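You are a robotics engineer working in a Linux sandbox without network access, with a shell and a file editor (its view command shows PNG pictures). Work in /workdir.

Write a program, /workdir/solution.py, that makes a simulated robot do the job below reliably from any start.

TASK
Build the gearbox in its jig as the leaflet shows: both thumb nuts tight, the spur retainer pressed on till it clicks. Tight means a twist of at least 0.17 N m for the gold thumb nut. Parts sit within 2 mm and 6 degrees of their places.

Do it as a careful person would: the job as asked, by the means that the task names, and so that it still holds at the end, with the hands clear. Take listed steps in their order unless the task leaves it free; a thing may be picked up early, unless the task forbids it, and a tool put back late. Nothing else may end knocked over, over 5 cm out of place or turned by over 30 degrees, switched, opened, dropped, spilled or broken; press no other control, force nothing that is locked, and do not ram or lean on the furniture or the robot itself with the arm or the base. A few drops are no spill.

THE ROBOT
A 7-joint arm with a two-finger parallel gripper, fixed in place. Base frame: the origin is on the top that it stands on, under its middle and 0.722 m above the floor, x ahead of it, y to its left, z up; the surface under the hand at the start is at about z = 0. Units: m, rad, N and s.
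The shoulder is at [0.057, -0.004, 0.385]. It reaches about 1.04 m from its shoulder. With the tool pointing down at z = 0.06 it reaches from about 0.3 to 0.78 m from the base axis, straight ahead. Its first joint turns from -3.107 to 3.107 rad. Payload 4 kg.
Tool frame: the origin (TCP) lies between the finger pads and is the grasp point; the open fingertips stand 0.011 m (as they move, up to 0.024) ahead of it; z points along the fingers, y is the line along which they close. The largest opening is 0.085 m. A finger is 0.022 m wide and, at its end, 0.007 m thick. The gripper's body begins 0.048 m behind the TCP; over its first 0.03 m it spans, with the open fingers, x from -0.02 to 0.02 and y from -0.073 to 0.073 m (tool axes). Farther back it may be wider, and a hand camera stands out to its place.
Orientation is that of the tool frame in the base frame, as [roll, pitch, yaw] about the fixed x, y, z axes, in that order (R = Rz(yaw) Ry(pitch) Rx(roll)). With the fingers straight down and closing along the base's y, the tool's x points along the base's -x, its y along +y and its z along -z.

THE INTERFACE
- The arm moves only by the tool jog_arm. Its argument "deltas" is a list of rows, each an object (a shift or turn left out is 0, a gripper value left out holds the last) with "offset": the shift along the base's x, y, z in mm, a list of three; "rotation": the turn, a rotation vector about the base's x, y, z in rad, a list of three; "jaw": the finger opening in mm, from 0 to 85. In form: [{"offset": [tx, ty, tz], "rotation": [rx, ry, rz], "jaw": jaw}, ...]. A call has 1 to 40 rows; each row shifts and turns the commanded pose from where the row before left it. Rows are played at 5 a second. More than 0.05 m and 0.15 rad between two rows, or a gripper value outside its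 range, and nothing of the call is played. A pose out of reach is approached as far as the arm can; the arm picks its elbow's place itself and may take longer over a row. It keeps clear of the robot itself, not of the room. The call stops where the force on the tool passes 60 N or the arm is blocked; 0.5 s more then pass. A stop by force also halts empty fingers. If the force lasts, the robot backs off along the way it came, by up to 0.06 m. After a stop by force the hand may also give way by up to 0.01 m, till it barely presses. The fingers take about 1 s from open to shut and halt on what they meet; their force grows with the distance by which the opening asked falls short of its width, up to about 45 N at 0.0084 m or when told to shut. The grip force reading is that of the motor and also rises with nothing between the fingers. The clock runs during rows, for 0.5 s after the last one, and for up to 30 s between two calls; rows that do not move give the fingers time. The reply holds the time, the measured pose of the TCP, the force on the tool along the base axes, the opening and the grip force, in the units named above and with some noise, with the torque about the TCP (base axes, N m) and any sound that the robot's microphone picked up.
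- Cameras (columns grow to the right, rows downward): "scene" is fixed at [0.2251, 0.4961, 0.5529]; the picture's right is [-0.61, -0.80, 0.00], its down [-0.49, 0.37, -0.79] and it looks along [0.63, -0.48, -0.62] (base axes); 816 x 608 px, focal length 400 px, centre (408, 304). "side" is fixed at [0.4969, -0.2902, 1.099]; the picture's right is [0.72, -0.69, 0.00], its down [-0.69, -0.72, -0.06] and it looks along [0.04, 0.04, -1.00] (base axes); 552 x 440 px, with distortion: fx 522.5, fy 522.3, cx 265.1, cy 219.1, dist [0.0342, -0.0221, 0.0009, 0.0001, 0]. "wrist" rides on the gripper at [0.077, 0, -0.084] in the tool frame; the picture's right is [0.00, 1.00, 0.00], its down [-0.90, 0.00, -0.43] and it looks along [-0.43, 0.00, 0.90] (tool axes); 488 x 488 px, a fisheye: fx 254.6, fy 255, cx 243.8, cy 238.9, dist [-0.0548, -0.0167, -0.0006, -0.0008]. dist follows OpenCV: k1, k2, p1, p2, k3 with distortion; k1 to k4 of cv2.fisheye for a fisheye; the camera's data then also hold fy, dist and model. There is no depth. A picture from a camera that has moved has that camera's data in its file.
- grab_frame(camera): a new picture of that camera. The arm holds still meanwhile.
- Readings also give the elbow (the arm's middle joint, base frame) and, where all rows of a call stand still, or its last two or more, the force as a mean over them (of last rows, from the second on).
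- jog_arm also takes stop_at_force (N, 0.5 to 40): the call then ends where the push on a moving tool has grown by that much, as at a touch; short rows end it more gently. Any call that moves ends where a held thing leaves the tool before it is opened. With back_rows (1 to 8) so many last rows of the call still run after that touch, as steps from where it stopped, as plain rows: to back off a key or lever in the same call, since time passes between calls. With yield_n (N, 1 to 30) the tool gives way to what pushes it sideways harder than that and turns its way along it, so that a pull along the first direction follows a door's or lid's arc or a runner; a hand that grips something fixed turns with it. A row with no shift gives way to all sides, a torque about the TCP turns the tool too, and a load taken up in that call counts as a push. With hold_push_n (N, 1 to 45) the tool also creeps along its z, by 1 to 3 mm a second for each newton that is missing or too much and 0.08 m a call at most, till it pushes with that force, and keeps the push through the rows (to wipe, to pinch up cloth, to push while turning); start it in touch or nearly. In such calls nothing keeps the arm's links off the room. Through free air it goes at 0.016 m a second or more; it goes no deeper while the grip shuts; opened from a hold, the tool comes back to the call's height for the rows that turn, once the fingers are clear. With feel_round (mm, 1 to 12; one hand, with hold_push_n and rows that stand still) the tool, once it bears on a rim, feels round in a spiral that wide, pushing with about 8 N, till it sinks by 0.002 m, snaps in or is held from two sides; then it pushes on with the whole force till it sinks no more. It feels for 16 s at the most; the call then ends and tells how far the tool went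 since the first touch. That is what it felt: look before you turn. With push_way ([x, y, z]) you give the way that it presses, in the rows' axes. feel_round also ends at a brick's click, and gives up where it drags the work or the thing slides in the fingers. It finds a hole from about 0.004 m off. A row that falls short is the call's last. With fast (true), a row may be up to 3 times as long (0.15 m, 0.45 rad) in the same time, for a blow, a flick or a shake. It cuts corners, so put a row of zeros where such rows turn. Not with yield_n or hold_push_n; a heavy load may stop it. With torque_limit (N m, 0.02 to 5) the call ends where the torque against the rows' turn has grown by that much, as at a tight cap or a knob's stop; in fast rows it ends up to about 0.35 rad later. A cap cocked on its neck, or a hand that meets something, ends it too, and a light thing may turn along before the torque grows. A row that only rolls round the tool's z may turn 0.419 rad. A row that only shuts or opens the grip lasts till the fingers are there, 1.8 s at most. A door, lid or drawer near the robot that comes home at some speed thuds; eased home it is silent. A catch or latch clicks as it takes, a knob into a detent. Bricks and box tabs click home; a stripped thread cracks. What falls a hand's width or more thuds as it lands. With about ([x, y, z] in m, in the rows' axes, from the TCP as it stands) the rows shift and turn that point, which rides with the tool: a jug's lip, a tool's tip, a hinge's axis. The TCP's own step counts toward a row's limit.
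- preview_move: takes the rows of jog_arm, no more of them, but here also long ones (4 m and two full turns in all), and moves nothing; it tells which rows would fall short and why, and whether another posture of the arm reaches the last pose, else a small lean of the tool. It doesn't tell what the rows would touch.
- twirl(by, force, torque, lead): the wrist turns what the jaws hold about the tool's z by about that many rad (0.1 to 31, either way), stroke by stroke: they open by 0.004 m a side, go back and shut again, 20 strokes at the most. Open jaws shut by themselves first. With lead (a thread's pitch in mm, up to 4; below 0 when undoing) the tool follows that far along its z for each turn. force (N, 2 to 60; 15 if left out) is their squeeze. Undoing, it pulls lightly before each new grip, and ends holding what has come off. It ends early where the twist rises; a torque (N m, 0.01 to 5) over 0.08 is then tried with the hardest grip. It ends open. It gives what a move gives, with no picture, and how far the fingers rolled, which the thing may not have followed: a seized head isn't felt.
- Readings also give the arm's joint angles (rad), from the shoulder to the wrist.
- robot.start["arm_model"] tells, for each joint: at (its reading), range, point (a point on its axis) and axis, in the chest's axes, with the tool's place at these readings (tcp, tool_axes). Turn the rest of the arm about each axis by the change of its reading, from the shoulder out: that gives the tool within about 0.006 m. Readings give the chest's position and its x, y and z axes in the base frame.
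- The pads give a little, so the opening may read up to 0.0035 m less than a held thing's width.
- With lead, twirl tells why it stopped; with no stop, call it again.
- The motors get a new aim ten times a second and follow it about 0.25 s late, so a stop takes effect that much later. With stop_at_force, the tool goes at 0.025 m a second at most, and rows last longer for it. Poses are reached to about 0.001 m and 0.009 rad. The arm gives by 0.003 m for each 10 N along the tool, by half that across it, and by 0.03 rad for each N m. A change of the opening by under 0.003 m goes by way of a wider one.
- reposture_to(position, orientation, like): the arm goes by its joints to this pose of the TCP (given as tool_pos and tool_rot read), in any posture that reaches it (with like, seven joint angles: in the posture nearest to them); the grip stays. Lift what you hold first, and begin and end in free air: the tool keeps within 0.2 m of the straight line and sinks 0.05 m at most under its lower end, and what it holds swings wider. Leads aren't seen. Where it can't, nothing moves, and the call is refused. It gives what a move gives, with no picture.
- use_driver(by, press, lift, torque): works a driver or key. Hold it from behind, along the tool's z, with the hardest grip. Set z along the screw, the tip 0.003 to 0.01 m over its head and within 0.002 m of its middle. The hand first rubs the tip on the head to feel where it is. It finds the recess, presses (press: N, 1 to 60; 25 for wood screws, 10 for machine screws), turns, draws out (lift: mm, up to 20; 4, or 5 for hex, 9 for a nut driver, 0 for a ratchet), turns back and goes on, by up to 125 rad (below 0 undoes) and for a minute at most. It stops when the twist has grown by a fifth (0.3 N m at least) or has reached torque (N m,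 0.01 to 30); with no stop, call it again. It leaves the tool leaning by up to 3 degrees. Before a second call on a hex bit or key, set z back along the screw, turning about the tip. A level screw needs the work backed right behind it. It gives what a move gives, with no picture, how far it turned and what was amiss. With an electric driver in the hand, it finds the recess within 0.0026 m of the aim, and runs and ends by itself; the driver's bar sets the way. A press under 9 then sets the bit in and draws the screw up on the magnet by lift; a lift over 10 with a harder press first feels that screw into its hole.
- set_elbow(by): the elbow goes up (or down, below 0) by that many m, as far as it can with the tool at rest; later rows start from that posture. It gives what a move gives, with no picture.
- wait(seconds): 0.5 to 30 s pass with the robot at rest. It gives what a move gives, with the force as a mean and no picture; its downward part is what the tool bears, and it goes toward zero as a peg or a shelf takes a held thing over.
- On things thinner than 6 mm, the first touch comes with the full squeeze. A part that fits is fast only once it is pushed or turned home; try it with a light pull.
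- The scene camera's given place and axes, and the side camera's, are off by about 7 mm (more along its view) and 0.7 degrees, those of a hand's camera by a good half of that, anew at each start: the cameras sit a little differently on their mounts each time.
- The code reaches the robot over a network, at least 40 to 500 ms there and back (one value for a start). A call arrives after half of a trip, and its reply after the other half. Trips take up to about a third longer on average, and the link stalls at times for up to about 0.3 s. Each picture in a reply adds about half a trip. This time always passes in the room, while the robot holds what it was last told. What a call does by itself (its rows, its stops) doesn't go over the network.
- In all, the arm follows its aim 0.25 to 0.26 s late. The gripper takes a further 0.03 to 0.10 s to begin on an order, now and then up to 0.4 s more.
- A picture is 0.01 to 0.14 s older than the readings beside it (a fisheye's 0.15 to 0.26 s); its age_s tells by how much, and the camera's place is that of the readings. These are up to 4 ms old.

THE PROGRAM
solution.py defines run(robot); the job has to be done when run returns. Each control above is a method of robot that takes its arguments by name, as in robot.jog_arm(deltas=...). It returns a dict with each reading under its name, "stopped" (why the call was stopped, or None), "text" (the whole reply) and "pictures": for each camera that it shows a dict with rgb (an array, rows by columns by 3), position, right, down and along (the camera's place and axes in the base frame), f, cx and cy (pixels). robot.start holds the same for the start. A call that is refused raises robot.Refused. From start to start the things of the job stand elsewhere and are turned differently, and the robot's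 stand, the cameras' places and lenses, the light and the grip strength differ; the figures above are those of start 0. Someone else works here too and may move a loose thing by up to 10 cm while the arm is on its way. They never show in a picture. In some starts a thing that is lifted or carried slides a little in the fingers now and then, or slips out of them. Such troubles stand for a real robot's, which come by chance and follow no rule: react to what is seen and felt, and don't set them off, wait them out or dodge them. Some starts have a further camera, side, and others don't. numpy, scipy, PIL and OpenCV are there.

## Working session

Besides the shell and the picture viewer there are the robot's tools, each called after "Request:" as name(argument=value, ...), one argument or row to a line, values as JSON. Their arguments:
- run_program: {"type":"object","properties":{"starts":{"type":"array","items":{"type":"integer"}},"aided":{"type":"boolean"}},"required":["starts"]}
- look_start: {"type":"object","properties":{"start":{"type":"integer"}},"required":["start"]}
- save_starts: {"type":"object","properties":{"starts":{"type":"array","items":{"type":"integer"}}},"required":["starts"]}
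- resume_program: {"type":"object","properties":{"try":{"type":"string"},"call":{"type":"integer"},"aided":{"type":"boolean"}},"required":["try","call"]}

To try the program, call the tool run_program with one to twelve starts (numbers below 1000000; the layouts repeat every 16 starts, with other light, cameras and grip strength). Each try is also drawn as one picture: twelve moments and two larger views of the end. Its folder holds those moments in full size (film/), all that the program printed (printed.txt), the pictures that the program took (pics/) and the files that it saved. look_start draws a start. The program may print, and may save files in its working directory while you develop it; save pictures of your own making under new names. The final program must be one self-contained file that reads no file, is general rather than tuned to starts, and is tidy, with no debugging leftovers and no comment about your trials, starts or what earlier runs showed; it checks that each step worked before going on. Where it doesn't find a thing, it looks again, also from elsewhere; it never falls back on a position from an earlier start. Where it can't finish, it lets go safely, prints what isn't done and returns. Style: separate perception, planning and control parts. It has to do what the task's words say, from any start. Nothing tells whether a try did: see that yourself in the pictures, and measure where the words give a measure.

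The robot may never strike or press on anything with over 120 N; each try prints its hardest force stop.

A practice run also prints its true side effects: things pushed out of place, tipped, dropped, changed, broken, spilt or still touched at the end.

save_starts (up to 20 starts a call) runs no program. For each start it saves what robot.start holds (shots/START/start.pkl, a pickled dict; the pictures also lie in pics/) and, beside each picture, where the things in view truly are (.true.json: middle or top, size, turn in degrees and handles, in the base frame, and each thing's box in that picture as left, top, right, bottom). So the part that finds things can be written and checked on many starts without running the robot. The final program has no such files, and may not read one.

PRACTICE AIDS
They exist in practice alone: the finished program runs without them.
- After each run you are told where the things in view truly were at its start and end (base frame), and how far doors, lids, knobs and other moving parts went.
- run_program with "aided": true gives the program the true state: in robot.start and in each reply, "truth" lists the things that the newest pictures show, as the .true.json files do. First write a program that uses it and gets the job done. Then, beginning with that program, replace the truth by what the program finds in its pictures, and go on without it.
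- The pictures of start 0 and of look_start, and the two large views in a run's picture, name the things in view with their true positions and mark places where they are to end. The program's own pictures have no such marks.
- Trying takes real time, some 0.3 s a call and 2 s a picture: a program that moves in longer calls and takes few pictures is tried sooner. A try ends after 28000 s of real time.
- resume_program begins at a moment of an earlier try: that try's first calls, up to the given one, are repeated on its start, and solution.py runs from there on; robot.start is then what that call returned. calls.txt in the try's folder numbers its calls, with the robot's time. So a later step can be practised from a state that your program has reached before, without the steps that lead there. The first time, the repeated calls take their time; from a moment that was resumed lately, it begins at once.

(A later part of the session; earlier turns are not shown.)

```bash
cd /workdir && cat src/e_fit.py
```

```text
# ======================================================================================
# Perception: fitting a part's model to pictures
# ======================================================================================

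SHADES = ("edge", "dark", "light")      # the cues that go by brightness


@dataclass(eq=False)
class Part:
    kind: Kind
    pose: Pose = None
    score: float = 0.0          # how well the pictures bore this pose out, up to about 1
    disturbed: bool = False     # it fell or was knocked, so it may lie anyhow and on anything
    setbacks: int = 0

    @property
    def middle(self):
        return self.pose(self.kind.middle)

    @property
    def cloud(self):
        return self.pose(self.kind.cloud)

    def hides(self, points, eye):
        points, eye = self.pose.local(points), self.pose.local(eye)
        return np.any([body.hides(points, eye) for body in self.kind.bodies if not body.hollow], 0)

    def edges(self, eye):
        """Cues, points, tangents, outward normals and weights along the edges that show from `eye`."""
        kind, eye = self.kind, self.pose.local(eye)
        edges = [([cue] * len(points), points, along, outward, [body.weight] * len(points))
                 for body in kind.bodies for cue, points, along, outward in contours(body, eye) if len(points)]
        cues, points, along, outward, weight = map(np.concatenate, zip(*edges))
        cues[(cues == kind.widest.cue) & (cues == kind.colour)
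             & kind.widest.hides(points + outward + 50 * unit(points - eye), eye)] = "edge"
        return cues, self.pose(points), along @ self.pose.R.T, outward @ self.pose.R.T, weight


def contours(body, eye):
    """The edges of a body as seen from `eye` in its frame: (cue, points, tangents, outward normals)."""
    rim, outward = body.rim
    along, facing = np.cross(UP, outward), ((eye - rim) * outward).sum(1) > 0
    for z, face_shows in ((body.high, eye[2] > body.high), (body.low, eye[2] < body.low)):
        if not face_shows and body.low < body.high:
            yield body.cue.replace("light", "edge"), rim[facing] + z * UP, along[facing], outward[facing]
        elif face_shows:
            shown = ~facing | (body.cue in SHADES)
            yield body.cue, rim[shown] + z * UP, along[shown], outward[shown]
            for radius, cue in body.rings:
                ways = spokes(int(max(16, 2.4 * radius)))
                yield cue, ways * radius + [body.x, 0, z], np.cross(UP, ways), ways
    if body.radius:
        toward = at_height(eye - body.x * X, 0)
        heights = np.arange(body.low + 1, body.high, 2.5)[:, None]
        for side in (-1, 1):
            way = rot(side * np.arccos(min(body.radius / (norm(toward) + 1e-9), 1)) * UP) @ unit(toward)
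            yield (body.cue.replace("light", "edge"), way * body.radius + body.x * X + heights * UP,
                   0 * heights + UP, 0 * heights + way)


def agreement(cue, step):
    """How well the step from outside to inside an edge bears out its cue."""
    if cue in SHADES:
        contrast = step / (abs(step) + 0.15)
        return {"edge": abs(contrast), "dark": -contrast, "light": contrast}[cue]
    return -step if cue[0] == "-" else step


class Probes:
    """Pairs of pixels across a part's edges, which rate many small moves of the part at once.

    A move is a weighted sum of `freedoms`: rows of a shift and a turn about the part's middle.
    """

    def __init__(self, part, views, freedoms, slack=0.0, blockers=()):
        self.groups, expected = [], 0.0
        for view in views:
            eye = view.pose.p
            cues, points, along, outward, weight = part.edges(eye)
            across = np.cross(along, unit(points - eye))
            weight *= norm(across) * np.where(cues == "edge", 0.5, 1.0)
            for other in (part, *blockers):
                weight[other.hides(points, eye)] = 0
            span = np.maximum(1.1 * norm(points - eye) / view.camera.focal[0],
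                              np.where(cues == part.kind.widest.cue, part.kind.widest.teeth, 0)) + slack
            across = unit(across) * (np.sign((across * outward).sum(1)) * span)[:, None]
            shifts = freedoms[:, None, :3] + np.cross(freedoms[:, None, 3:], points - part.middle)
            flow = (view.project(points + 0.01 * shifts) - view.project(points)) * 100
            pairs = view.project(np.stack([points - across, points + across]))
            expected += weight.sum()
            weight *= view.sees(points)
            for cue in sorted(set(cues[weight > 0])):
                used = (cues == cue) & (weight > 0)
                layer = view.layer("" if cue in SHADES else cue.lstrip("-"))
                self.groups.append((cue, layer, np.float32(pairs[:, used]), np.float32(flow[:, used]), weight[used]))
        self.total = max(sum(group[-1].sum() for group in self.groups), 0.4 * expected, 1.0)

    def rate(self, moves):
        scores = np.zeros(len(moves))
        for cue, layer, pairs, flow, weight in self.groups:
            inside, outside = sample(layer, pairs[:, None] + np.tensordot(np.float32(moves), flow, 1))
            scores += agreement(cue, inside - outside) @ weight
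        return scores / self.total


def freedoms_of(shifts=(), turns=()):
    return np.array([np.r_[shift, 0, 0, 0] for shift in shifts] + [np.r_[0, 0, 0, turn] for turn in turns])


def moved(part, move, score):
    return Part(part.kind, part.pose.turned(move[3:], part.middle).shifted(move[:3]), score)


def scan(part, views, reach, step, blockers=(), ways=(X, Y)):
    """The best pose on a grid of shifts."""
    ticks = np.arange(-round(reach / step), round(reach / step) + 1) * step
    moves, freedoms = np.stack(np.meshgrid(ticks, ticks), -1).reshape(-1, 2), freedoms_of(ways)
    scores = Probes(part, views, freedoms, 0.3 * step, blockers).rate(moves)
    return moved(part, moves[scores.argmax()] @ freedoms, scores.max())


def refine(part, views, freedoms, blockers=()):
    """The best pose within a few lengths of each freedom, by drawing ever closer round the best moves."""
    random = np.random.default_rng(0)
    probes = Probes(part, views, freedoms, 0.0, blockers)
    mean, spread = np.zeros(len(freedoms)), np.eye(len(freedoms))
    for _ in range(5 + len(freedoms)):
        draws = random.multivariate_normal(0 * mean, spread, 25 * len(freedoms))
        moves = mean + np.r_[draws, -draws]
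        best = moves[np.argsort(0.002 * norm(moves) ** 2 - probes.rate(moves))[:len(moves) // 7]]
        mean, spread = best.mean(0), 0.15 * spread + (best - mean).T @ (best - mean) / len(best)
    return moved(part, mean @ freedoms, probes.rate(mean[None])[0])


def level_freedoms(kind):
    return freedoms_of([X, Y], [] if kind.is_round else [0.02 * UP])


def best_of(fits):
    return max(fits, key=lambda fit: fit.score)


def prominence(part, views):
    """How much better the model fits in its place than beside it."""
    beside = spokes(12)[:, :2] * min(part.kind.radius + 10, 25)
    return part.score - max(Probes(part, views, freedoms_of([X, Y])).rate(beside).mean(), 0)


def nearest_views(views, point, count):
    return sorted((view for view in views if view.sees(point)), key=lambda view: norm(view.pose.p - point))[:count]


def fit_level(part, views, reach, blockers=()):
    """The part's best place within `reach`, at its present height and tilt."""
    step = max(min(norm(view.pose.p - part.middle) for view in views) / 170, reach / 14)
    turns = [0.0] if part.kind.is_round else np.linspace(-1, 1, 5) * reach / 150
    rough = best_of(scan(Part(part.kind, part.pose.turned(turn * UP, part.middle)), views, reach, step, blockers)
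                    for turn in turns)
    return refine(rough, views, level_freedoms(part.kind), blockers)


def resting(kind, place, bearing, tilt):
    """The part with its middle over a place, tipped toward a bearing and touching the level of that place."""
    axes = rot(bearing * UP) @ rot(tilt * Y)
    return Part(kind, Pose(at_height(place - axes @ kind.middle, place[2] - (kind.cloud @ axes[2]).min()), axes))


def fit_tipped(kind, place, views, reach, blockers=()):
    """The best pose of a round part that has fallen over or leans on something."""
    def rough(*tilts):
        guesses = [resting(kind, place, bearing_of(way), tilt) for tilt in tilts
                   for way in spokes(1 if tilt == np.pi else int(6 + kind.height * np.sin(tilt) / 2.5))]
        return sorted((scan(guess, views, reach, reach / 8, blockers) for guess in guesses),
                      key=lambda fit: -fit.score)[:3]

    swivel = freedoms_of([X, Y], [3 / max(kind.radius, kind.height) * UP])
    lying = [refine(refine(fit, views, 1.5 * swivel, blockers), views, swivel, blockers)
             for tilt in kind.rests for fit in rough(tilt)]
    leaning = [fit_freely(fit, views, blockers) for fit in rough(0.4, 0.8)]
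    return best_of(Part(kind, fit.pose, fit.score - handicap)     # with more freedom, chance fits better
                   for fits, handicap in ((lying, 0.02), (leaning, 0.06)) for fit in fits if fit.pose.tilt > 0.2)


def fit_freely(part, views, blockers=()):
    """Refines a pose in place, height and tilt, which takes views from more than one side."""
    turns = part.pose.R.T[:2 if part.kind.is_round else 3] * 2 / max(part.kind.radius, 0.6 * part.kind.height)
    for scale in (1.5, 0.7):
        part = refine(part, views, scale * freedoms_of(np.eye(3), turns), blockers)
    return part


def fit_held(part, view):
    """The pose of a part between the fingers, where it may have slid across the pads."""
    across = unit(np.cross(UP, view.tool.R[:, 1]))
    slides = np.arange(-36, 37) / 4
    scores = Probes(part, [view], freedoms_of([across])).rate(slides[:, None])
    best = np.argmax(scores - 0.03 * abs(slides) - 0.04 * (slides != 0))
    fit = Part(part.kind, part.pose.shifted(slides[best] * across), scores[best])
    return fit if part.kind.is_round else refine(fit, [view], freedoms_of([0.7 * across], [0.01 * UP]))
```

```bash
cd /workdir && cat src/g_survey.py src/m_plan.py
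```

```text
# ======================================================================================
# Perception: finding things on the table
# ======================================================================================

FAINT, LIKELY, CERTAIN = 0.18, 0.27, 0.4     # scores of a fit


def stereo_points(first, second):
    """Points of the room that can be matched between two pictures a small sideways step apart."""
    strength = abs(np.gradient(blur(first.shade, 1.0), axis=1)) * cv2.erode(first.clear, np.ones((15, 15)))
    row, column = np.nonzero((strength == ndimage.maximum_filter(strength, 5)) & (strength > 0.025))
    pixels = np.c_[column, row][::len(row) // 1500 + 1]
    rays, nearness = first.camera.rays(pixels) @ first.pose.R.T, np.linspace(1 / 3000, 1 / 90, 140)
    window = np.stack(np.meshgrid(np.arange(-6, 7, 1.5), np.arange(-4, 5, 2)), -1).reshape(-1, 2)

    def patches(view, centres):
        values = sample(view.layer(""), centres[:, None] + window)
        return unit(values - values.mean(1, keepdims=True))

    wanted = patches(first, pixels)
    likes = np.stack([(wanted * patches(second, second.project(first.pose.p + rays / near))).sum(1)
                      for near in nearness], 1)
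    best = np.clip(likes.argmax(1), 1, len(nearness) - 2)
    before, peak, after = (likes[np.arange(len(best)), best + step] for step in (-1, 0, 1))
    rival = np.where(abs(np.arange(len(nearness)) - best[:, None]) > 4, likes, -1).max(1)
    exact = best + 0.5 * (after - before) / (2 * peak - before - after + 1e-9)
    points = first.pose.p + rays / np.interp(exact, np.arange(len(nearness)), nearness)[:, None]
    return points[(peak > 0.88) & (1 - rival > 2.5 * (1 - peak) + 0.02) & second.sees(points)]


def find_sheet(points):
    """The largest steep flat sheet among points, as a cloud from the table up, or None."""
    if len(points) < 30:
        return None
    a, b, c = points[np.random.default_rng(0).integers(len(points), size=(3, 1500))]
    normals = unit(np.cross(b - a, c - a))
    votes = (abs(points @ normals.T - (a * normals).sum(1)) < 6) & (abs(abs(normals[:, 2]) - 0.45) < 0.3)
    best = votes.sum(0).argmax()
    members, across = points[votes[:, best]], unit(np.cross(UP, normals[best]))
    members = members[np.argsort(members @ across)]
    members = max(np.split(members, np.flatnonzero(np.diff(members @ across) > 70) + 1), key=len)
    if len(members) < 30 or np.ptp(members[:, 2]) < 70:
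        return None
    normal = np.linalg.svd(members - members.mean(0), full_matrices=False)[2][-1]
    across = unit(np.cross(UP, normal))
    sheet = Pose(members.mean(0) + 5 * UP, np.c_[across, np.cross(normal, across), normal])
    ends = np.sort(sheet.local(members)[:, 0])[[1, -2]]
    ends += np.clip(LEAFLET_WIDTH - np.ptp(ends), 3, 30) * np.array([-1, 1])
    slope = (np.array([0, CEILING]) - sheet.p[2]) / sheet.R[2, 1]
    grid = np.stack(np.meshgrid(np.linspace(*ends, 40), np.linspace(*slope, 36)), -1).reshape(-1, 2)
    return sheet(at_height(grid, 0))


def find_obstacles(pairs):
    """A cloud on the leaflets and on whatever else stands taller than the parts."""
    def tall(points):
        return points[(points[:, 2] > 72) & (points[:, 2] < CEILING) & (norm(points - SHOULDER) < 1250)
                      & (distances(points, ROBOT_STAND) > 50)]

    groups, clouds = [tall(stereo_points(*pair)) for pair in pairs], []
    while (sheet := find_sheet(joined(groups))) is not None:
        clouds.append(sheet)
        groups = [points[distances(points, sheet) > 50] for points in groups]
    seen_twice = joined(a[distances(a, b) < 20] for a, b in itertools.permutations(groups, 2))
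    for top in np.unique(np.round(seen_twice / 12) * 12, axis=0):
        clouds.append(cylinder_points(12, 0, top[2] + 18, 12) + at_height(top, 0))
    return joined(clouds)


def table_pixels(view, obstacles):
    """1 where a view shows neither the hand nor an obstacle, fading toward them."""
    mask = np.uint8(np.pad(view.clear[1:-1, 1:-1], 1))
    for pixel, distance in zip(view.project(obstacles).astype(int).tolist(), norm(obstacles - view.pose.p)):
        cv2.circle(mask, pixel, int(8 * view.camera.focal[0] / distance) + 1, 0, -1)
    return ramp(cv2.distanceTransform(mask, cv2.DIST_L2, 3), 1, 25)


class Mosaic(Chart):
    """The table from above, blended from several views."""

    LEVEL = 10.0

    def __init__(self, views, obstacles, centre, half):
        super().__init__(centre, half, 2.0)
        total, weights = 0.0, 1e-9
        for view in views:
            pixels = self.pixels(view, self.LEVEL)
            weight = sample(table_pixels(view, joined([obstacles, ROBOT_STAND])), pixels)
            weight *= (300 / norm(at_height(self.xy, 0) - view.pose.p)) ** 3
            shade = sample(view.shade, pixels)
            layers = np.dstack([sample(view.balanced, pixels) - 1, self.slopes(view, self.LEVEL),
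                                shade - blur(shade, 12 / self.cell)])
            total, weights = total + np.float32(layers * weight[..., None]), weights + np.float32(weight)
        tint, self.edges, self.detail = np.split(total / weights[..., None], [3, 5], -1)
        self.image, self.seen = tint + 1, weights > 0.02

    def blobs(self, colour, radius):
        """For each cell, how much it is the middle of a patch of that colour and size."""
        layer = likeness(self.image, colour)
        return blur(layer, 0.7 * radius / self.cell) - blur(layer, 1.6 * radius / self.cell) - 0.01

    @cached_property
    def specks(self):
        """For each cell, how much it is the middle of a small dark spot."""
        (yy, xy), (_, xx) = map(np.gradient, np.gradient(blur(self.detail, 3.5 / self.cell)))
        return ((xx + yy) / 2 - 0.7 * np.hypot((xx - yy) / 2, xy)) / self.cell ** 2 - 0.0004

    def candidates(self, kind, vacant, count):
        """Rough poses where a part of this kind might be, the likeliest first."""
        if kind.is_round:
            score = self.blobs(kind.colour, kind.radius) if kind.colour else self.specks
            return self.peaks(score * vacant, count=count, apart=max(kind.radius, 10))
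        edges = self.edges
        if kind.colour:
            edges = -np.stack(np.gradient(blur(likeness(self.image, kind.colour), 3 / self.cell))[::-1], -1)
        score, yaws = self.match(edges * ndimage.minimum_filter(vacant, 5)[..., None], OUTLINE,
                                 np.radians(np.arange(0, 360, 5)))
        return self.peaks(score * vacant, yaws, count=min(count, 4), apart=40)


def find_rack(mosaic, jig):
    """A cloud for the low plate with three bosses that stands near the jig, if there is one."""
    score, yaws = mosaic.match(mosaic.edges, RACK_PLATE, np.radians(np.arange(0, 180, 3)))
    score *= polygon_distance(jig.local(at_height(mosaic.xy, 0)), JIG_PLATE) > 20
    bosses = [cylinder_points(13, 0, 16, 4) + x * X for x in RACK_BOSSES]
    return joined(rack(joined([prism_points(RACK_PLATE, 0, RACK_HEIGHT, 4.5), *bosses]))
                  for rack in mosaic.peaks(score - 0.25, yaws))


def find_bare_table(mosaic, things):
    """Points of plain table within the ring of the things that stand on it."""
    plain = mosaic.seen & (abs(mosaic.image - 1) < 0.35).all(-1) & (abs(mosaic.detail[..., 0]) < 0.15)
    points = mosaic.xy[::6, ::6][ndimage.minimum_filter(plain, 25)[::6, ::6]]
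    return at_height(points[polygon_distance(points, things[ConvexHull(things[:, :2]).vertices, :2]) < -25], 0)


class Bench:
    """All that is known about the table."""

    def __init__(self, kinds):
        self.jig = None
        self.fixtures = self.obstacles = self.bare_table = joined([])
        self.parts = [Part(kind) for kind in kinds]
        self.built = []

    def others(self, part=None):
        return [other for other in self.parts if other is not part and other.pose is not None]

    def neighbours(self, part, place):
        return [other for other in self.others(part) if norm(other.middle - place) < other.kind.radius + 70]

    def cloud(self, without=None):
        return joined([self.fixtures, self.obstacles, *(other.cloud for other in self.others(without))])

    def levels_under(self, part, place):
        """Heights at which the part may have come to rest near a place."""
        cloud = self.cloud(part)
        gaps = norm((cloud - place)[:, :2])
        tops = [cloud[gaps < reach, 2].max(initial=0) for reach in (4, part.kind.radius)]
        return sorted({0, *np.round(tops), *[JIG_HEIGHT] * bool(max(tops) > JIG_HEIGHT)})

    def has_room_for(self, fit, part):
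        """Whether a fit of the part keeps out of the other things and isn't merely their shadow."""
        core = fit.cloud + 0.25 * (fit.middle - fit.cloud)
        covers = [] if part.kind.colour in HUES else self.others(part)
        return (np.mean(distances(core, self.cloud(part)) < 3.5) < 0.3
                and all(np.mean(other.hides(core, fit.middle + 1000 * UP)) < 0.5 for other in covers))

    def best_fit(self, part, guess, views, reach):
        """The part's best pose near a guess, standing or not; a score of 0 where there is no room for it."""
        kind, place = part.kind, guess.middle
        blockers = self.neighbours(part, place)
        levels = self.levels_under(part, place) if part.disturbed else [0]
        fits = [fit_level(Part(kind, level_pose(*place[:2], z, guess.pose.yaw)), views, reach, blockers)
                for z in levels]
        if guess.pose.tilt > 0.05:
            unchanged = fit_level(guess, views, reach, blockers)
            fits.append(Part(kind, unchanged.pose, unchanged.score * (1.12 if guess.pose.tilt > 1 else 0.96)))
        if not kind.is_round:
            free = fit_freely(fit_freely(best_of(fits), views, blockers), views, blockers)
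            fits.append(Part(kind, free.pose, free.score - 0.06))
        elif best_of(fits).score < CERTAIN or guess.pose.tilt > 0.05 or part.disturbed or len(kind.rests) > 1:
            fits += [fit_tipped(kind, at_height(place, z), views, reach + 4, blockers) for z in levels[:3]]
        fits = [Part(kind, fit.pose, fit.score * self.has_room_for(fit, part)) for fit in fits]
        return best_of(fits + self.fits_in_place(part, place, views))

    def fits_in_place(self, part, near, views):
        """Fits of the part on the station that is next to be filled, if that is near."""
        step = STEPS[len(self.built)]
        place = place_of(self, step)
        if part.kind is not step.kind or not part.disturbed or norm((place.p - near)[:2]) > 25:
            return []
        blockers = self.neighbours(part, place.p)
        return [refine(Part(part.kind, place.shifted(rise * UP)), views, 0.5 * level_freedoms(part.kind), blockers)
                for rise in np.arange(0, step.entry + 1, 3)]

    def sightings(self, part, mosaic, views):
        """Fits of the part at the places of a mosaic that suggest it, the most convincing first."""
        kind = part.kind
        taken = joined([self.obstacles, *(other.cloud for other in self.others(part)
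                                          if other not in self.built or not part.disturbed)])
        if not kind.colour and not part.disturbed:
            taken = joined([taken, self.fixtures])
        vacant = cv2.morphologyEx(mosaic.marks(taken), cv2.MORPH_CLOSE, np.ones((5, 5))) == 0
        company, found = joined([self.fixtures, *(other.cloud for other in self.others(part))])[::20], []
        for pose in mosaic.candidates(kind, vacant, 8 if kind.colour else 40):
            witnesses = nearest_views(views, pose.p, 3)
            if not witnesses:
                continue
            levels = self.levels_under(part, pose.p) if part.disturbed else [0]
            fit = best_of(fit_level(Part(kind, pose.shifted(z * UP)), witnesses, 8 + kind.radius / 8) for z in levels)
            if kind.is_round and 0.15 < fit.score < 0.35 and (kind.colour or part.disturbed):
                fit = best_of([fit, fit_tipped(kind, pose.p, witnesses, 10)])
            if self.has_room_for(fit, part):
                remoteness = ramp(distances(fit.middle, company), 90, 250) * (kind.colour not in HUES)
                found.append(Part(kind, fit.pose, prominence(fit, witnesses) * (1 - 0.5 * remoteness)))
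        return sorted((fit for fit in found if fit.score > 0.12), key=lambda fit: -fit.score)


# ======================================================================================
# Planning: postures, clearances, routes and viewpoints
# ======================================================================================


def posture(tool):
    """Joint angles that reach a tool pose with the elbow straight up, or None."""
    wrist = tool.p - HAND * tool.axis - SHOULDER
    span = norm(wrist)
    bend = (span ** 2 - UPPER_ARM ** 2 - FOREARM ** 2) / (2 * UPPER_ARM * FOREARM)
    if not np.cos(2.49) < bend < np.cos(0.14):
        return None
    base, elbow = bearing_of(wrist), np.arccos(bend)
    shoulder = np.arccos(wrist[2] / span) - np.arctan2(FOREARM * np.sin(elbow), UPPER_ARM + FOREARM * bend)
    rest = rot(-(shoulder + elbow) * Y) @ rot(-base * UP) @ tool.R
    swing = np.arctan(rest[1, 2] / (rest[0, 2] + 1e-12)) if abs(rest[1, 2]) > 0.02 else 0.0
    rest = rot(-swing * UP) @ rest
    pitch = np.arctan2(rest[0, 2], rest[2, 2])
    roll = wrap(np.pi - bearing_of((rot(-pitch * Y) @ rest)[:, 0]))
    joints = np.array([base, shoulder, 0, elbow, -swing, pitch, roll])
    return joints if abs(base) < 2.3 and abs(shoulder) < 2.1 and abs(pitch) < 1.9 and abs(roll) < 2.85 else None


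def strain(joints):
    """How awkward a posture is: near a joint's end, stretched, or with the wrist's axes in line."""
    return (ramp(abs(joints[6]), 2.2, 2.85) + ramp(joints[3], 0.55, 0.1) + ramp(joints[3], 2.38, 2.5)
            + 2 * ramp(abs(joints[4]), 0.5, 1.3) * ramp(abs(joints[5]), 0.6, 0.2))


class Linkage:
    """Forward kinematics from the robot's own arm model."""

    def __init__(self, start):
        model, chest = start["arm_model"], np.array(start["chest position"])
        self.at, self.axes = np.array(model["at"]), np.array(model["axis"])
        self.points = (np.array(model["point"]) + chest) * 1000
        self.tool = Pose((np.array(model["tcp"]) + chest) * 1000, np.array(model["tool_axes"]).T)

    def place(self, joints):
        """The tool's pose and the elbow's position."""
        moved = Pose()
        for index, (turn, point) in enumerate(zip(rot(self.axes * (joints - self.at)[:, None]), self.points)):
            moved = moved @ Pose(point - turn @ point, turn)
            if index == 3:
                elbow = moved(point)
        return moved @ self.tool, elbow


def box_gaps(points, boxes):
    """For each box, the distance to the nearest of the points."""
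    if not len(points):
        return np.full(len(boxes), np.inf)
    outside = np.maximum(boxes[:, :1] - points, points - boxes[:, 1:])
    return np.sqrt((np.maximum(outside, 0) ** 2).sum(-1).min(1))


def lowest(tool, boxes):
    """For each box, the height of its lowest corner."""
    return tool.p[2] + (boxes * tool.R[2]).min(1).sum(1)


def segment_gap(points, start, end):
    """The distance from a line segment to the nearest of the points."""
    way = unit(end - start)
    along = np.clip((points - start) @ way, 0, norm(end - start))
    return norm(points - start - along[:, None] * way).min(initial=np.inf)


class Space:
    """What the hand must keep clear of: all below a floor, a cloud on the things, and poses that failed."""

    def __init__(self, cloud, floor=0.0, shunned=()):
        self.floor, self.shunned = floor, shunned
        self.points = joined([ROBOT_STAND, ROBOT_MARGIN, cloud]).astype(np.float32)
        self.tall = cloud[cloud[:, 2] > 80]

    def effort(self, tool):
        """The strain of reaching a pose; infinite where the arm can't or shouldn't."""
        joints = posture(tool)
        if joints is None or any(tool.is_near(other, 60, 0.25) for other in self.shunned):
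            return np.inf
        elbow = SHOULDER + rot(joints[0] * UP) @ rot(joints[1] * Y) @ UP * UPPER_ARM
        return strain(joints) if self.forearm_room(tool, elbow) > 15 else np.inf

    def gaps(self, tool, boxes, within=30.0):
        """Each box's distance from the things, counted up to `within`."""
        points = tool.local(self.points)
        near = ((points > boxes.min((0, 1)) - within) & (points < boxes.max((0, 1)) + within)).all(1)
        return np.minimum(box_gaps(points[near].astype(np.float32), boxes.astype(np.float32)), within)

    def room(self, tool, boxes):
        """The hand's distance from the things, or half that from the floor."""
        return min(self.gaps(tool, boxes).min(), (lowest(tool, boxes).min() - self.floor) / 2)

    def forearm_room(self, tool, elbow):
        return segment_gap(self.tall, tool.p - HAND * tool.axis, elbow) - 55


def stopovers(tool):
    """Poses higher up or nearer the robot by way of which a pose may be left or reached."""
    out = at_height(tool.p - SHOULDER, 0)
    heading = bearing_of(np.cross(UP, tool.R[:, 1]))
    poses = [tool.shifted(rise * UP) for rise in (30, 70, 130, 220)] + [tool.shifted(-90 * tool.axis)]
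    for reach, z in ((min(norm(out), 600), 170), (400, 330)):
        poses.append(Pose(at_height(SHOULDER + unit(out) * max(reach, 330), z), attitude(heading)))
    return poses


def plan_route(linkage, space, joints, start, goal, boxes, margin=14.0):
    """The shortest clear chain of joint moves to the goal, as poses, or None."""
    margins = [min(margin, space.room(end, boxes) - 3) for end in (start, goal)]
    poses = [start, goal] + [pose for pose in stopovers(start) + stopovers(goal)[::-1]
                             if space.effort(pose) < np.inf and space.room(pose, boxes) >= margin]
    angles = [joints] + [posture(pose) for pose in poses[1:]]
    known = {}

    def is_clear(a, b):
        if (a, b) not in known:
            need = min([margins[end] for end in (a, b) if end < 2], default=margin)
            sweep = abs(angles[b] - angles[a]) @ [800, 600, 300, 500, 200, 300, 100]
            places = map(linkage.place, np.linspace(angles[a], angles[b], int(sweep / 30) + 3)[1:-1])
            known[a, b] = all(space.room(tool, boxes) >= max(need, 1.0) and space.forearm_room(tool, elbow) > 10
                              for tool, elbow in places)
        return known[a, b]

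    def length(chain):
        return sum(norm(poses[a].p - poses[b].p) + 60 * abs(angles[a] - angles[b]).max() + 40
                   for a, b in zip(chain, chain[1:]))

    chains = [(0, *via, 1) for count in (0, 1, 2) for via in itertools.combinations(range(2, len(poses)), count)]
    for chain in sorted(chains, key=length):
        if all(is_clear(a, b) for a, b in zip(chain, chain[1:])):
            return [poses[index] for index in chain[1:]]
    return None


def cheapest(options, penalty):
    """The least of (cost, option) once `penalty(option)` is added to each cost."""
    least, best = np.inf, None
    for cost, option in sorted(options, key=lambda entry: entry[0]):
        if cost >= least:
            break
        cost += penalty(option)
        if cost < least:
            least, best = cost, option
    return least, best


def view_penalty(space, tool, target):
    effort = space.effort(tool)
    if effort == np.inf or space.room(tool, hand_boxes(OPEN, 20)) < 12:
        return np.inf
    return effort + 3 * (segment_gap(joined([space.tall, ROBOT_STAND]), tool(NOMINAL_MOUNT.p), target) < 15)


def plan_view(space, target, distance, roll, side, slant, taken):
    """A clear tool pose whose camera sees the target slanting from a side, and not as the views `taken` do."""
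    known = [unit(target - view.pose.p) for view in taken]
    wish = np.cos(slant) * UP + np.sin(slant) * rot(side * UP) @ X
    outward = bearing_of(target - SHOULDER)
    options = []
    for turn, lean in itertools.product(np.radians(np.arange(-150, 151, 30)), np.radians(np.arange(-45, 76, 15))):
        axes = attitude(outward + turn, lean)
        for off, stretch in itertools.product(np.radians([-30, -15, 0, 15]), (1.0, 1.25, 1.6)):
            ray = axes @ [np.sin(off), 0, np.cos(off)]
            cost = (4 * norm(ray + wish) + 0.7 * abs(lean) + abs(off + 0.26) + 3 * (stretch - 1)
                    + 0.25 * abs(turn - roll) + 10 * sum(max(0.45 - norm(ray - other), 0) for other in known))
            options.append((cost, Pose(target - ray * distance * stretch - axes @ NOMINAL_MOUNT.p, axes)))
    return cheapest(options, lambda tool: view_penalty(space, tool, target))[1]
```

```bash
cd /workdir && cat src/n_grasp.py src/p_arm.py src/r_scout.py
```

```text
# ======================================================================================
# Planning: grips and places
# ======================================================================================

STANDOFF = 45.0                 # the straight last stretch to a grip
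SPARE_OPENING = 10.0


@dataclass(frozen=True, eq=False)
class Grip:
    hold: Hold
    pose: Pose                  # of the tool in the part's frame

    @property
    def lean(self):
        return np.pi - self.pose.tilt

    @property
    def pinch(self):
        """The middle between the fingertips, in the tool frame."""
        return (tip_reach(self.hold.width) - 4) * UP


def closed_grip(hold, pose):
    """The grip once the pads, closing from a tool pose in the part's frame, have centred and squared the part."""
    pose = pose.turned(np.cross(pose.R[:, 1], unit(at_height(pose.R[:, 1], 0))), pose(Grip(hold, pose).pinch))
    return Grip(hold, pose.shifted(pose.local(hold.x * X)[1] * pose.R[:, 1]))


def contact_length(grip):
    """How much of the hold's line lies on a finger's pad."""
    hold = grip.hold
    x, _, z = grip.pose.local(np.arange(hold.low, hold.high, 0.25)[:, None] * UP + hold.x * X).T
    return 0.25 * np.sum((abs(x) < PAD_HALF_WIDTH) & (abs(z - tip_reach(hold.width) + 18) < 18))


@lru_cache
def grips(kind):
    """All ways to take hold of a kind of part, as (cost, grip)."""
    found = []
    leans = np.radians(np.r_[-140:141:10, 45, 55, 65] if kind.is_round else np.r_[-60:61:10, 45, 55, 65])
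    for hold_rank, hold in enumerate(kind.holds):
        boxes = hand_boxes(hold.width + SPARE_OPENING, hold.width + 4)
        for (rank, tip), lean, offset, side in itertools.product(enumerate(hold.tips), leans, (0, -5, 5, -9, 9),
                                                                 spokes(hold.sides)):
            height = tip + PAD_HALF_WIDTH * abs(np.sin(lean)) + offset * np.sin(lean) + 2 * np.cos(lean)
            anchor = np.array([hold.x, 0, height if abs(lean) < 1.3 else (hold.low + hold.high) / 2])
            axes = attitude(bearing_of(side), lean)
            grip = Grip(hold, Pose(anchor - axes @ [offset, 0, tip_reach(hold.width) - 2], axes))
            contact = contact_length(grip)
            if contact >= 3.5 and box_gaps(grip.pose.local(kind.cloud), boxes).min() > 0.3:
                found.append((1.5 * hold_rank + 0.6 * rank + 2.5 * abs(lean) + 0.08 * abs(offset)
                              + 2 * ramp(contact, 8, 3) + abs(side[1]), grip))
    return found


def spins(pose, count=36):
    """A pose turned about its own axis, beginning in the plane of its tilt or, if level, of the arm."""
    sideways = unit(np.cross(UP, pose.axis if 0.05 < pose.tilt < 3.09 else pose.p - SHOULDER))
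    ahead = unit(np.cross(sideways, pose.axis))
    axes = np.c_[ahead, np.cross(pose.axis, ahead), pose.axis]
    return [Pose(pose.p, axes @ rot(bearing_of(way) * UP)) for way in spokes(count)]


def overturned(kind):
    return Pose(kind.height * UP, rot(np.pi * X))


def equals(kind, pose):
    """The poses in which a part takes up the same room."""
    return spins(pose) if kind.is_round else [pose]


def grip_penalty(space, tool, hold, way_out):
    """How tight it is for the hand to grip or let go at a pose, and to come and go along `way_out`."""
    boxes = hand_boxes(hold.width + SPARE_OPENING, hold.width)
    if (lowest(tool, boxes) < HAND_CLEARANCES - 0.8).any():
        return np.inf
    penalty = max(space.effort(tool), space.effort(tool.shifted(STANDOFF * way_out)))
    for out in (0, 0.4 * STANDOFF, STANDOFF):
        if penalty < np.inf:
            spare = space.gaps(tool.shifted(out * way_out), boxes, 20.0) - HAND_CLEARANCES
            penalty += ramp(spare.min(), 12, 0) ** 2 if spare.min() >= 0 else np.inf
    return penalty


def plan_handhold(space, poses, grip, tool, taking):
    """Of a part's possible poses, the easiest for taking or leaving it with a grip, as (cost, pose)."""
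    def penalty(pose):
        hand = pose @ grip.pose
        return grip_penalty(space, hand if taking else hand.shifted(2.5 * UP), grip.hold, -hand.axis if taking else UP)

    return cheapest([(0.25 * tool.angle_to(pose @ grip.pose), pose) for pose in poses], penalty)


@dataclass(frozen=True)
class Transfer:
    grip: Grip
    source: Pose                # of the part
    goal: Pose


def plan_transfer(space, part, goals, tool, most_lean=np.pi):
    """The best way to take a part so that it can be left in one of the goal poses, or None."""
    sources, transfers = equals(part.kind, part.pose), {}
    if part.kind.reversible and part.pose.tilt > 1:
        sources += spins(part.pose @ overturned(part.kind))

    def penalty(grip):
        taking, source = plan_handhold(space, sources, grip, tool, True)
        if source is None:
            return np.inf
        leaving, goal = plan_handhold(space, goals, grip, source @ grip.pose, False)
        transfers[grip] = Transfer(grip, source, goal)
        return 0.4 * (taking + leaving)

    options = [option for option in grips(part.kind) if goals and option[1].lean <= most_lean]
    return transfers.get(cheapest(options, penalty)[1])


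def free_spots(bench, part, count=2):
    """Places on the bare table, within easy reach, where a part can be set down."""
    spots = bench.bare_table
    room = distances(spots, at_height(joined([bench.cloud(part), ROBOT_STAND]), 0)) - part.kind.radius
    cost = (4 * ramp(room, 70, 10) + 3 * ramp(abs(norm(spots - at_height(SHOULDER, 0)) - 450), 80, 200)
            + norm(spots - part.middle) / 500 + np.where(room > 10, 0, np.inf))
    found = []
    while len(found) < count and cost.min(initial=np.inf) < np.inf:
        found.append(spots[cost.argmin()])
        cost[norm(spots - found[-1]) < 80] = np.inf
    return found


def resting_places(bench, space, part):
    """Sets of poses for setting a part down: upright, and failing that lying so that it can be stood up."""
    kind, spots = part.kind, free_spots(bench, part)
    upright = [pose for spot in spots for pose in spins(Pose(spot), 12)]
    yield upright
    if kind.is_round and part.pose.tilt > 1:
        lying = [resting(kind, spot, bearing_of(spot - SHOULDER) + turn, kind.rests[0])
                 for spot in spots for turn in (-1.57, 1.57)]
        yield [pose for other in lying if plan_transfer(space, other, upright, other.pose)
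               for pose in spins(other.pose, 2)]


def load_boxes(kind, grip):
    """A held part as boxes in the tool frame."""
    points = grip.pose.local(kind.cloud)
    cells = np.floor(points[:, 0] / 30 + 0.5) * 100 + np.floor(points[:, 2] / 30 + 0.5)
    return [[points[cells == cell].min(0), points[cells == cell].max(0)] for cell in np.unique(cells)]


def place_of(bench, step):
    """Where a step's part belongs, going by the part that centres it or else by the jig."""
    host = bench.built[step.hosts[0]] if step.hosts else Part(CASE, bench.jig)
    x, y, _ = host.pose.p if host.kind.is_round else host.pose(step.x * X)
    return level_pose(x, y, JIG_HEIGHT + step.z, host.pose.yaw)


def is_in_place(bench, step, part):
    """Whether a part stands on its station, no higher than it may before it is fastened."""
    place = place_of(bench, step)
    *aside, over = part.pose.p - place.p
    skew = part.pose.tilt if part.kind.is_round else part.pose.angle_to(place)
    return skew < 0.1 and norm(aside) < 3 and -2 < over < step.proud + 2


# ======================================================================================
# Control: the arm
# ======================================================================================


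class Trouble(Exception):
    """A step did not work out."""


class Unreachable(Trouble):
    """The arm can't get to a pose."""


class Dropped(Trouble):
    """The part is no longer between the fingers."""


class Arm:
    """Moves the robot and keeps its latest readings."""

    def __init__(self, robot):
        self.robot = robot
        self.linkage = Linkage(robot.start)
        self.camera = Camera(robot.start["pictures"]["wrist"])
        self.read(robot.start)
        self.aim = self.came_from = self.tool
        self.held_width = 0.0
        self.shunned = []       # poses that did not work out

    def read(self, reply):
        self.reply = reply
        self.tool = Pose(np.array(reply["tool_pos"]) * 1000, Rotation.from_euler("xyz", reply["tool_rot"]).as_matrix())
        self.joints = np.array(reply["joint angles"])
        self.force = np.array(reply.get("mean force", reply["force"]))
        self.opening = reply["opening"] * 1000

    def call(self, control, aim=None, **arguments):
        """Runs a control of the robot that is meant to leave the commanded pose at `aim`."""
        self.came_from = self.tool
        try:
            self.read(getattr(self.robot, control)(**arguments))
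        except self.robot.Refused as refusal:
            raise Unreachable(f"{control} was refused: {refusal}") from None
        cut_short = self.reply["stopped"] or "out of reach" in self.reply["text"]
        self.aim = self.tool if aim is None or cut_short else aim
        if self.held_width and ("left the tool" in self.reply["text"] or self.opening < self.held_width / 2):
            self.held_width = 0.0
            raise Dropped("it slipped out of the fingers")

    def line(self, goal, step=20.0, rest=0, **options):
        """A straight move in rows of `step`, with `rest` still rows at its end."""
        shift, turn = goal.p - self.aim.p, rotvec(goal.R @ self.aim.R.T)
        count = int(np.clip(np.ceil(max(norm(shift) / step, norm(turn) / 0.1)), 1, 40 - rest))
        rows = [{"offset": (shift / count).tolist(), "rotation": (turn / count).tolist()}] * count
        self.call("jog_arm", goal, deltas=rows + [{}] * rest, **options)

    def shift(self, offset, **options):
        self.line(self.aim.shifted(offset), **options)

    def steer(self, goal, **options):
        """A straight move that makes up for the joints' present lag."""
        self.line(Pose(goal.p + self.aim.p - self.tool.p, goal.R @ self.tool.R.T @ self.aim.R), **options)

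    def creep(self, goal, tolerance=0.45):
        """Closes in on a pose in shrinking steps; False if something is touched on the way."""
        start = self.tool.p - goal.p
        for gap in [gap for gap in (8, 3, 1) if gap < norm(start)] + [0] * 3:
            self.steer(goal.shifted(gap * unit(start)), step=5, rest=1, stop_at_force=6)
            if self.reply["stopped"]:
                return False
            if self.tool.is_near(goal, tolerance, 0.008):
                break
        return True

    def touch(self, goal, force=5.0):
        """Goes slowly toward a pose until something is met."""
        self.steer(goal, step=2, stop_at_force=force)

    def press(self, force, seconds=2.0, **options):
        self.call("jog_arm", deltas=[{}] * round(5 * seconds), hold_push_n=force, push_way=[0, 0, -1], **options)

    def jaw(self, opening):
        self.held_width = 0.0
        if abs(opening - self.opening) > 1.5:
            self.call("jog_arm", self.aim, deltas=[{"jaw": float(np.clip(opening, 0, OPEN))}, {}])

    def grasp(self, width):
        """Shuts the fingers; True if they hold something of that width."""
        self.jaw(0)
        self.held_width = width if -4 < self.opening - width < 2.5 else 0.0
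        return bool(self.held_width)

    def swing(self, goal):
        """A move by the joints that ends with the elbow up."""
        try:
            self.call("reposture_to", goal, position=(goal.p / 1000).tolist(), like=posture(goal).tolist(),
                      orientation=Rotation.from_matrix(goal.R).as_euler("xyz").tolist())
        except Unreachable:
            self.shunned.append(goal)
            raise
        if not self.tool.is_near(goal, 15, 0.1):
            self.shunned.append(goal)
            raise Trouble("the arm was held up on its way")

    def travel(self, goal, space, load=()):
        """Goes to a pose by a route that keeps the hand and its load clear."""
        boxes = np.array([*hand_boxes(self.opening), *load])
        route = posture(goal) is not None and plan_route(self.linkage, space, self.joints, self.tool, goal, boxes)
        if not route:
            self.shunned.append(goal)
            raise Unreachable("there is no clear way for the arm")
        for pose in route:
            self.swing(pose)

    def look(self):
        self.call("wait", self.aim, seconds=0.5)
        rgb = self.robot.grab_frame(camera="wrist")["pictures"]["wrist"]["rgb"]
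        return View(self.camera, np.ascontiguousarray(rgb), self.tool, self.opening)


# ======================================================================================
# Control: looking round
# ======================================================================================

SEARCH_ORDER = (COVER, SPUR, SLIPPER, BLUE_BEARING, RED_BEARING, RETAINER, NUT, DIFF, SHAFT, CASE, IDLER, PIN)
HIGH_SURVEY = ((0, 110), (270, 110), (270, -130), (0, -130), (-270, -130), (-270, 110))     # in the jig's frame
LOW_SURVEY = [(x * side, y) for y, side in ((140, 1), (-30, -1), (-200, 1)) for x in (-330, -110, 110, 330)]


class Scout:
    """Takes the hand camera to where it can see, and keeps the bench up to date."""

    def __init__(self, arm, bench):
        self.arm, self.bench = arm, bench
        self.floor = CEILING - 10       # the hand stays over what isn't mapped yet
        self.overview = []

    def space(self, without=None):
        return Space(self.bench.cloud(without), self.floor, self.arm.shunned)

    def view_from(self, pose):
        """The picture from a tool pose in a list, which is empty if the arm can't go there."""
        try:
            self.arm.travel(pose, self.space())
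        except Unreachable:
            return []
        return [self.arm.look()]

    def view(self, target, distance, side=0.0, slant=0.0, taken=()):
        for _ in range(5):
            pose = plan_view(self.space(), target, distance, self.arm.joints[6], side, slant, taken)
            if pose is None:
                break
            if views := self.view_from(pose):
                return views
        return []

    def map_bench(self):
        """Finds the jig, the tall things and the parts, and calibrates the camera."""
        bench = self.bench
        self.arm.line(Pose(at_height(self.arm.aim.p, 335), self.arm.aim.R), step=30)
        bench.jig = self.find_jig()
        pairs = self.stereo_survey()
        bench.obstacles, self.floor = find_obstacles(pairs), 50.0
        self.overview = [first for first, _ in pairs] + self.calibrate()
        bench.obstacles = find_obstacles(pairs)
        self.take_stock()
        self.floor = 0.0

    def find_jig(self):
        share, _, jig = spot_jig(self.arm.look())
        ahead = bearing_of(self.arm.tool.p - SHOULDER)
        bearings = sorted(np.radians([-80, -48, -16, 16, 48, 80]), key=lambda bearing: abs(bearing - ahead))
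        for reach, bearing in itertools.product((400, 540), bearings):
            if share > 0.7:
                break
            place = at_height(SHOULDER + rot(bearing * UP) @ X * reach, 335)
            for view in self.view_from(Pose(place, attitude(bearing, 0.2))):
                share, jig = max((share, jig), spot_jig(view)[::2], key=lambda found: found[0])
        if share < 0.45:
            raise Trouble("the jig was not found")
        return jig

    def stereo_survey(self):
        pairs = []
        for x, y in HIGH_SURVEY:
            for first in self.view(self.bench.jig([x, y, -JIG_HEIGHT]), 410):
                aside = first.tool.R[:, 1]
                self.arm.shift(aside * np.copysign(40, aside @ (first.tool.p - SHOULDER)))
                pairs.append((first, self.arm.look()))
        return pairs

    def calibrate(self):
        """Fits the camera's mount to pictures of the jig's outline from several sides, and gives those pictures."""
        jig, traces = self.bench.jig, []
        for skew in (0.0, 0.7):
            for turn, height, side in ((-1.6, 180, 60), (-1.6, 85, 0), (0, 85, -30), (0, 180, -60),
                                       (1.6, 85, 30), (1.6, 180, 0)):
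                axes = attitude(bearing_of(jig.p - SHOULDER) + turn + skew)
                pose = Pose(jig.p + height * UP + axes @ [-55, side, 0], axes)
                if self.space().room(pose, hand_boxes(OPEN)) > 12:
                    for view in self.view_from(pose):
                        share, pixels, _ = spot_jig(view, jig)
                        traces += [(view, pixels)] * bool(share > 0.4)
            if len(traces) >= 5:
                mount, jig, misfit = calibrate(self.arm.camera, traces, jig)
                if misfit < 0.3:
                    self.arm.camera.remount(mount)
                    self.bench.jig = jig
                    return [view for view, _ in traces]
        raise Trouble("the camera could not be calibrated on the jig")

    def take_stock(self):
        bench, doubtful = self.bench, []
        mosaic = Mosaic(self.overview, bench.obstacles, bench.jig.p, 540)
        bench.fixtures = joined([bench.jig(JIG_CLOUD), find_rack(mosaic, bench.jig)])
        for part in sorted(bench.parts, key=lambda part: SEARCH_ORDER.index(part.kind)):
            for sighting in bench.sightings(part, mosaic, self.overview)[:1]:
                part.pose, part.score = sighting.pose, sighting.score
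            if part.score < LIKELY or part.pose.tilt > 0.05 or part.kind in (PIN, DIFF):
                doubtful.append(part)
        for part in doubtful:
            self.search(part, thorough=False)
        things = joined([bench.fixtures, at_height(ROBOT_STAND / 3, 0), *(part.cloud for part in bench.others())])
        bench.bare_table = find_bare_table(mosaic, things)

    def inspect(self, part, guess):
        """Looks at a place from two or three sides; True if the part is there, which then has its pose."""
        target, distance = guess.middle, 130 + 0.8 * part.kind.radius
        inward = bearing_of(SHOULDER - target)
        part.pose = guess.pose
        views = self.view(target, distance)
        for side in (inward + 0.9, inward - 1.2):
            views += self.view(target, distance, side, 0.6, views)
            if len(views) < 2:
                continue
            fit = self.bench.best_fit(part, guess, views, 10)
            if fit.score > CERTAIN or fit.score < 0.15:
                break
        if len(views) < 2 or min(fit.score, prominence(fit, views) + 0.05) < LIKELY:
            part.pose, part.score = None, 0.0
            return False
        part.pose, part.score = fit.pose, fit.score
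        return True

    def sweeps(self, near, thorough):
        """Ever more pictures of the table: sets of views with the middle and half the size of what they cover."""
        jig = self.bench.jig
        if near is not None and thorough:
            yield self.view(near, 280) + self.view(near, 260, bearing_of(SHOULDER - near) + 1.2, 0.5), near, 240
        yield self.overview, jig.p, 540
        for distance, slant in ((250, 0.0), (300, 0.45))[:1 + thorough]:
            self.overview = [view for x, y in LOW_SURVEY
                             for view in self.view(jig([x, y, -JIG_HEIGHT]), distance, jig.yaw - 1.5, slant)]
            yield self.overview, jig.p, 540

    def search(self, part, thorough=True):
        """Looks for a part where it was last, then round there, then all over the table; True if found."""
        tried = [] if part.pose is None else [part.middle]
        if tried and self.inspect(part, Part(part.kind, part.pose)):
            return True
        for views, middle, half in self.sweeps(tried[0] if tried else None, thorough):
            if not views:
                continue
            sightings = self.bench.sightings(part, Mosaic(views, self.bench.obstacles, middle, half), views)
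            for guess in [fit for fit in sightings if all(norm(fit.middle - place) > 8 for place in tried)][:3]:
                tried.append(guess.middle)
                if self.inspect(part, guess):
                    return True
        return False

    def refit(self, part, views, reach, least=LIKELY):
        """Measures a part anew near its place; False, and no change, if it isn't seen there."""
        fit = fit_level(part, views, reach, self.bench.neighbours(part, part.middle)) if views else Part(part.kind)
        if fit.score > least and part.pose.tilt < 0.05:
            part.pose = fit.pose
        return fit.score > least

    def confirm(self, part):
        """Measures a part and its loose neighbours from where the hand is."""
        views = [self.arm.look()]
        for other in self.bench.neighbours(part, part.middle):
            if other not in self.bench.built:
                self.refit(other, views, 4)
        return self.refit(part, views, 6, 0.24)
```

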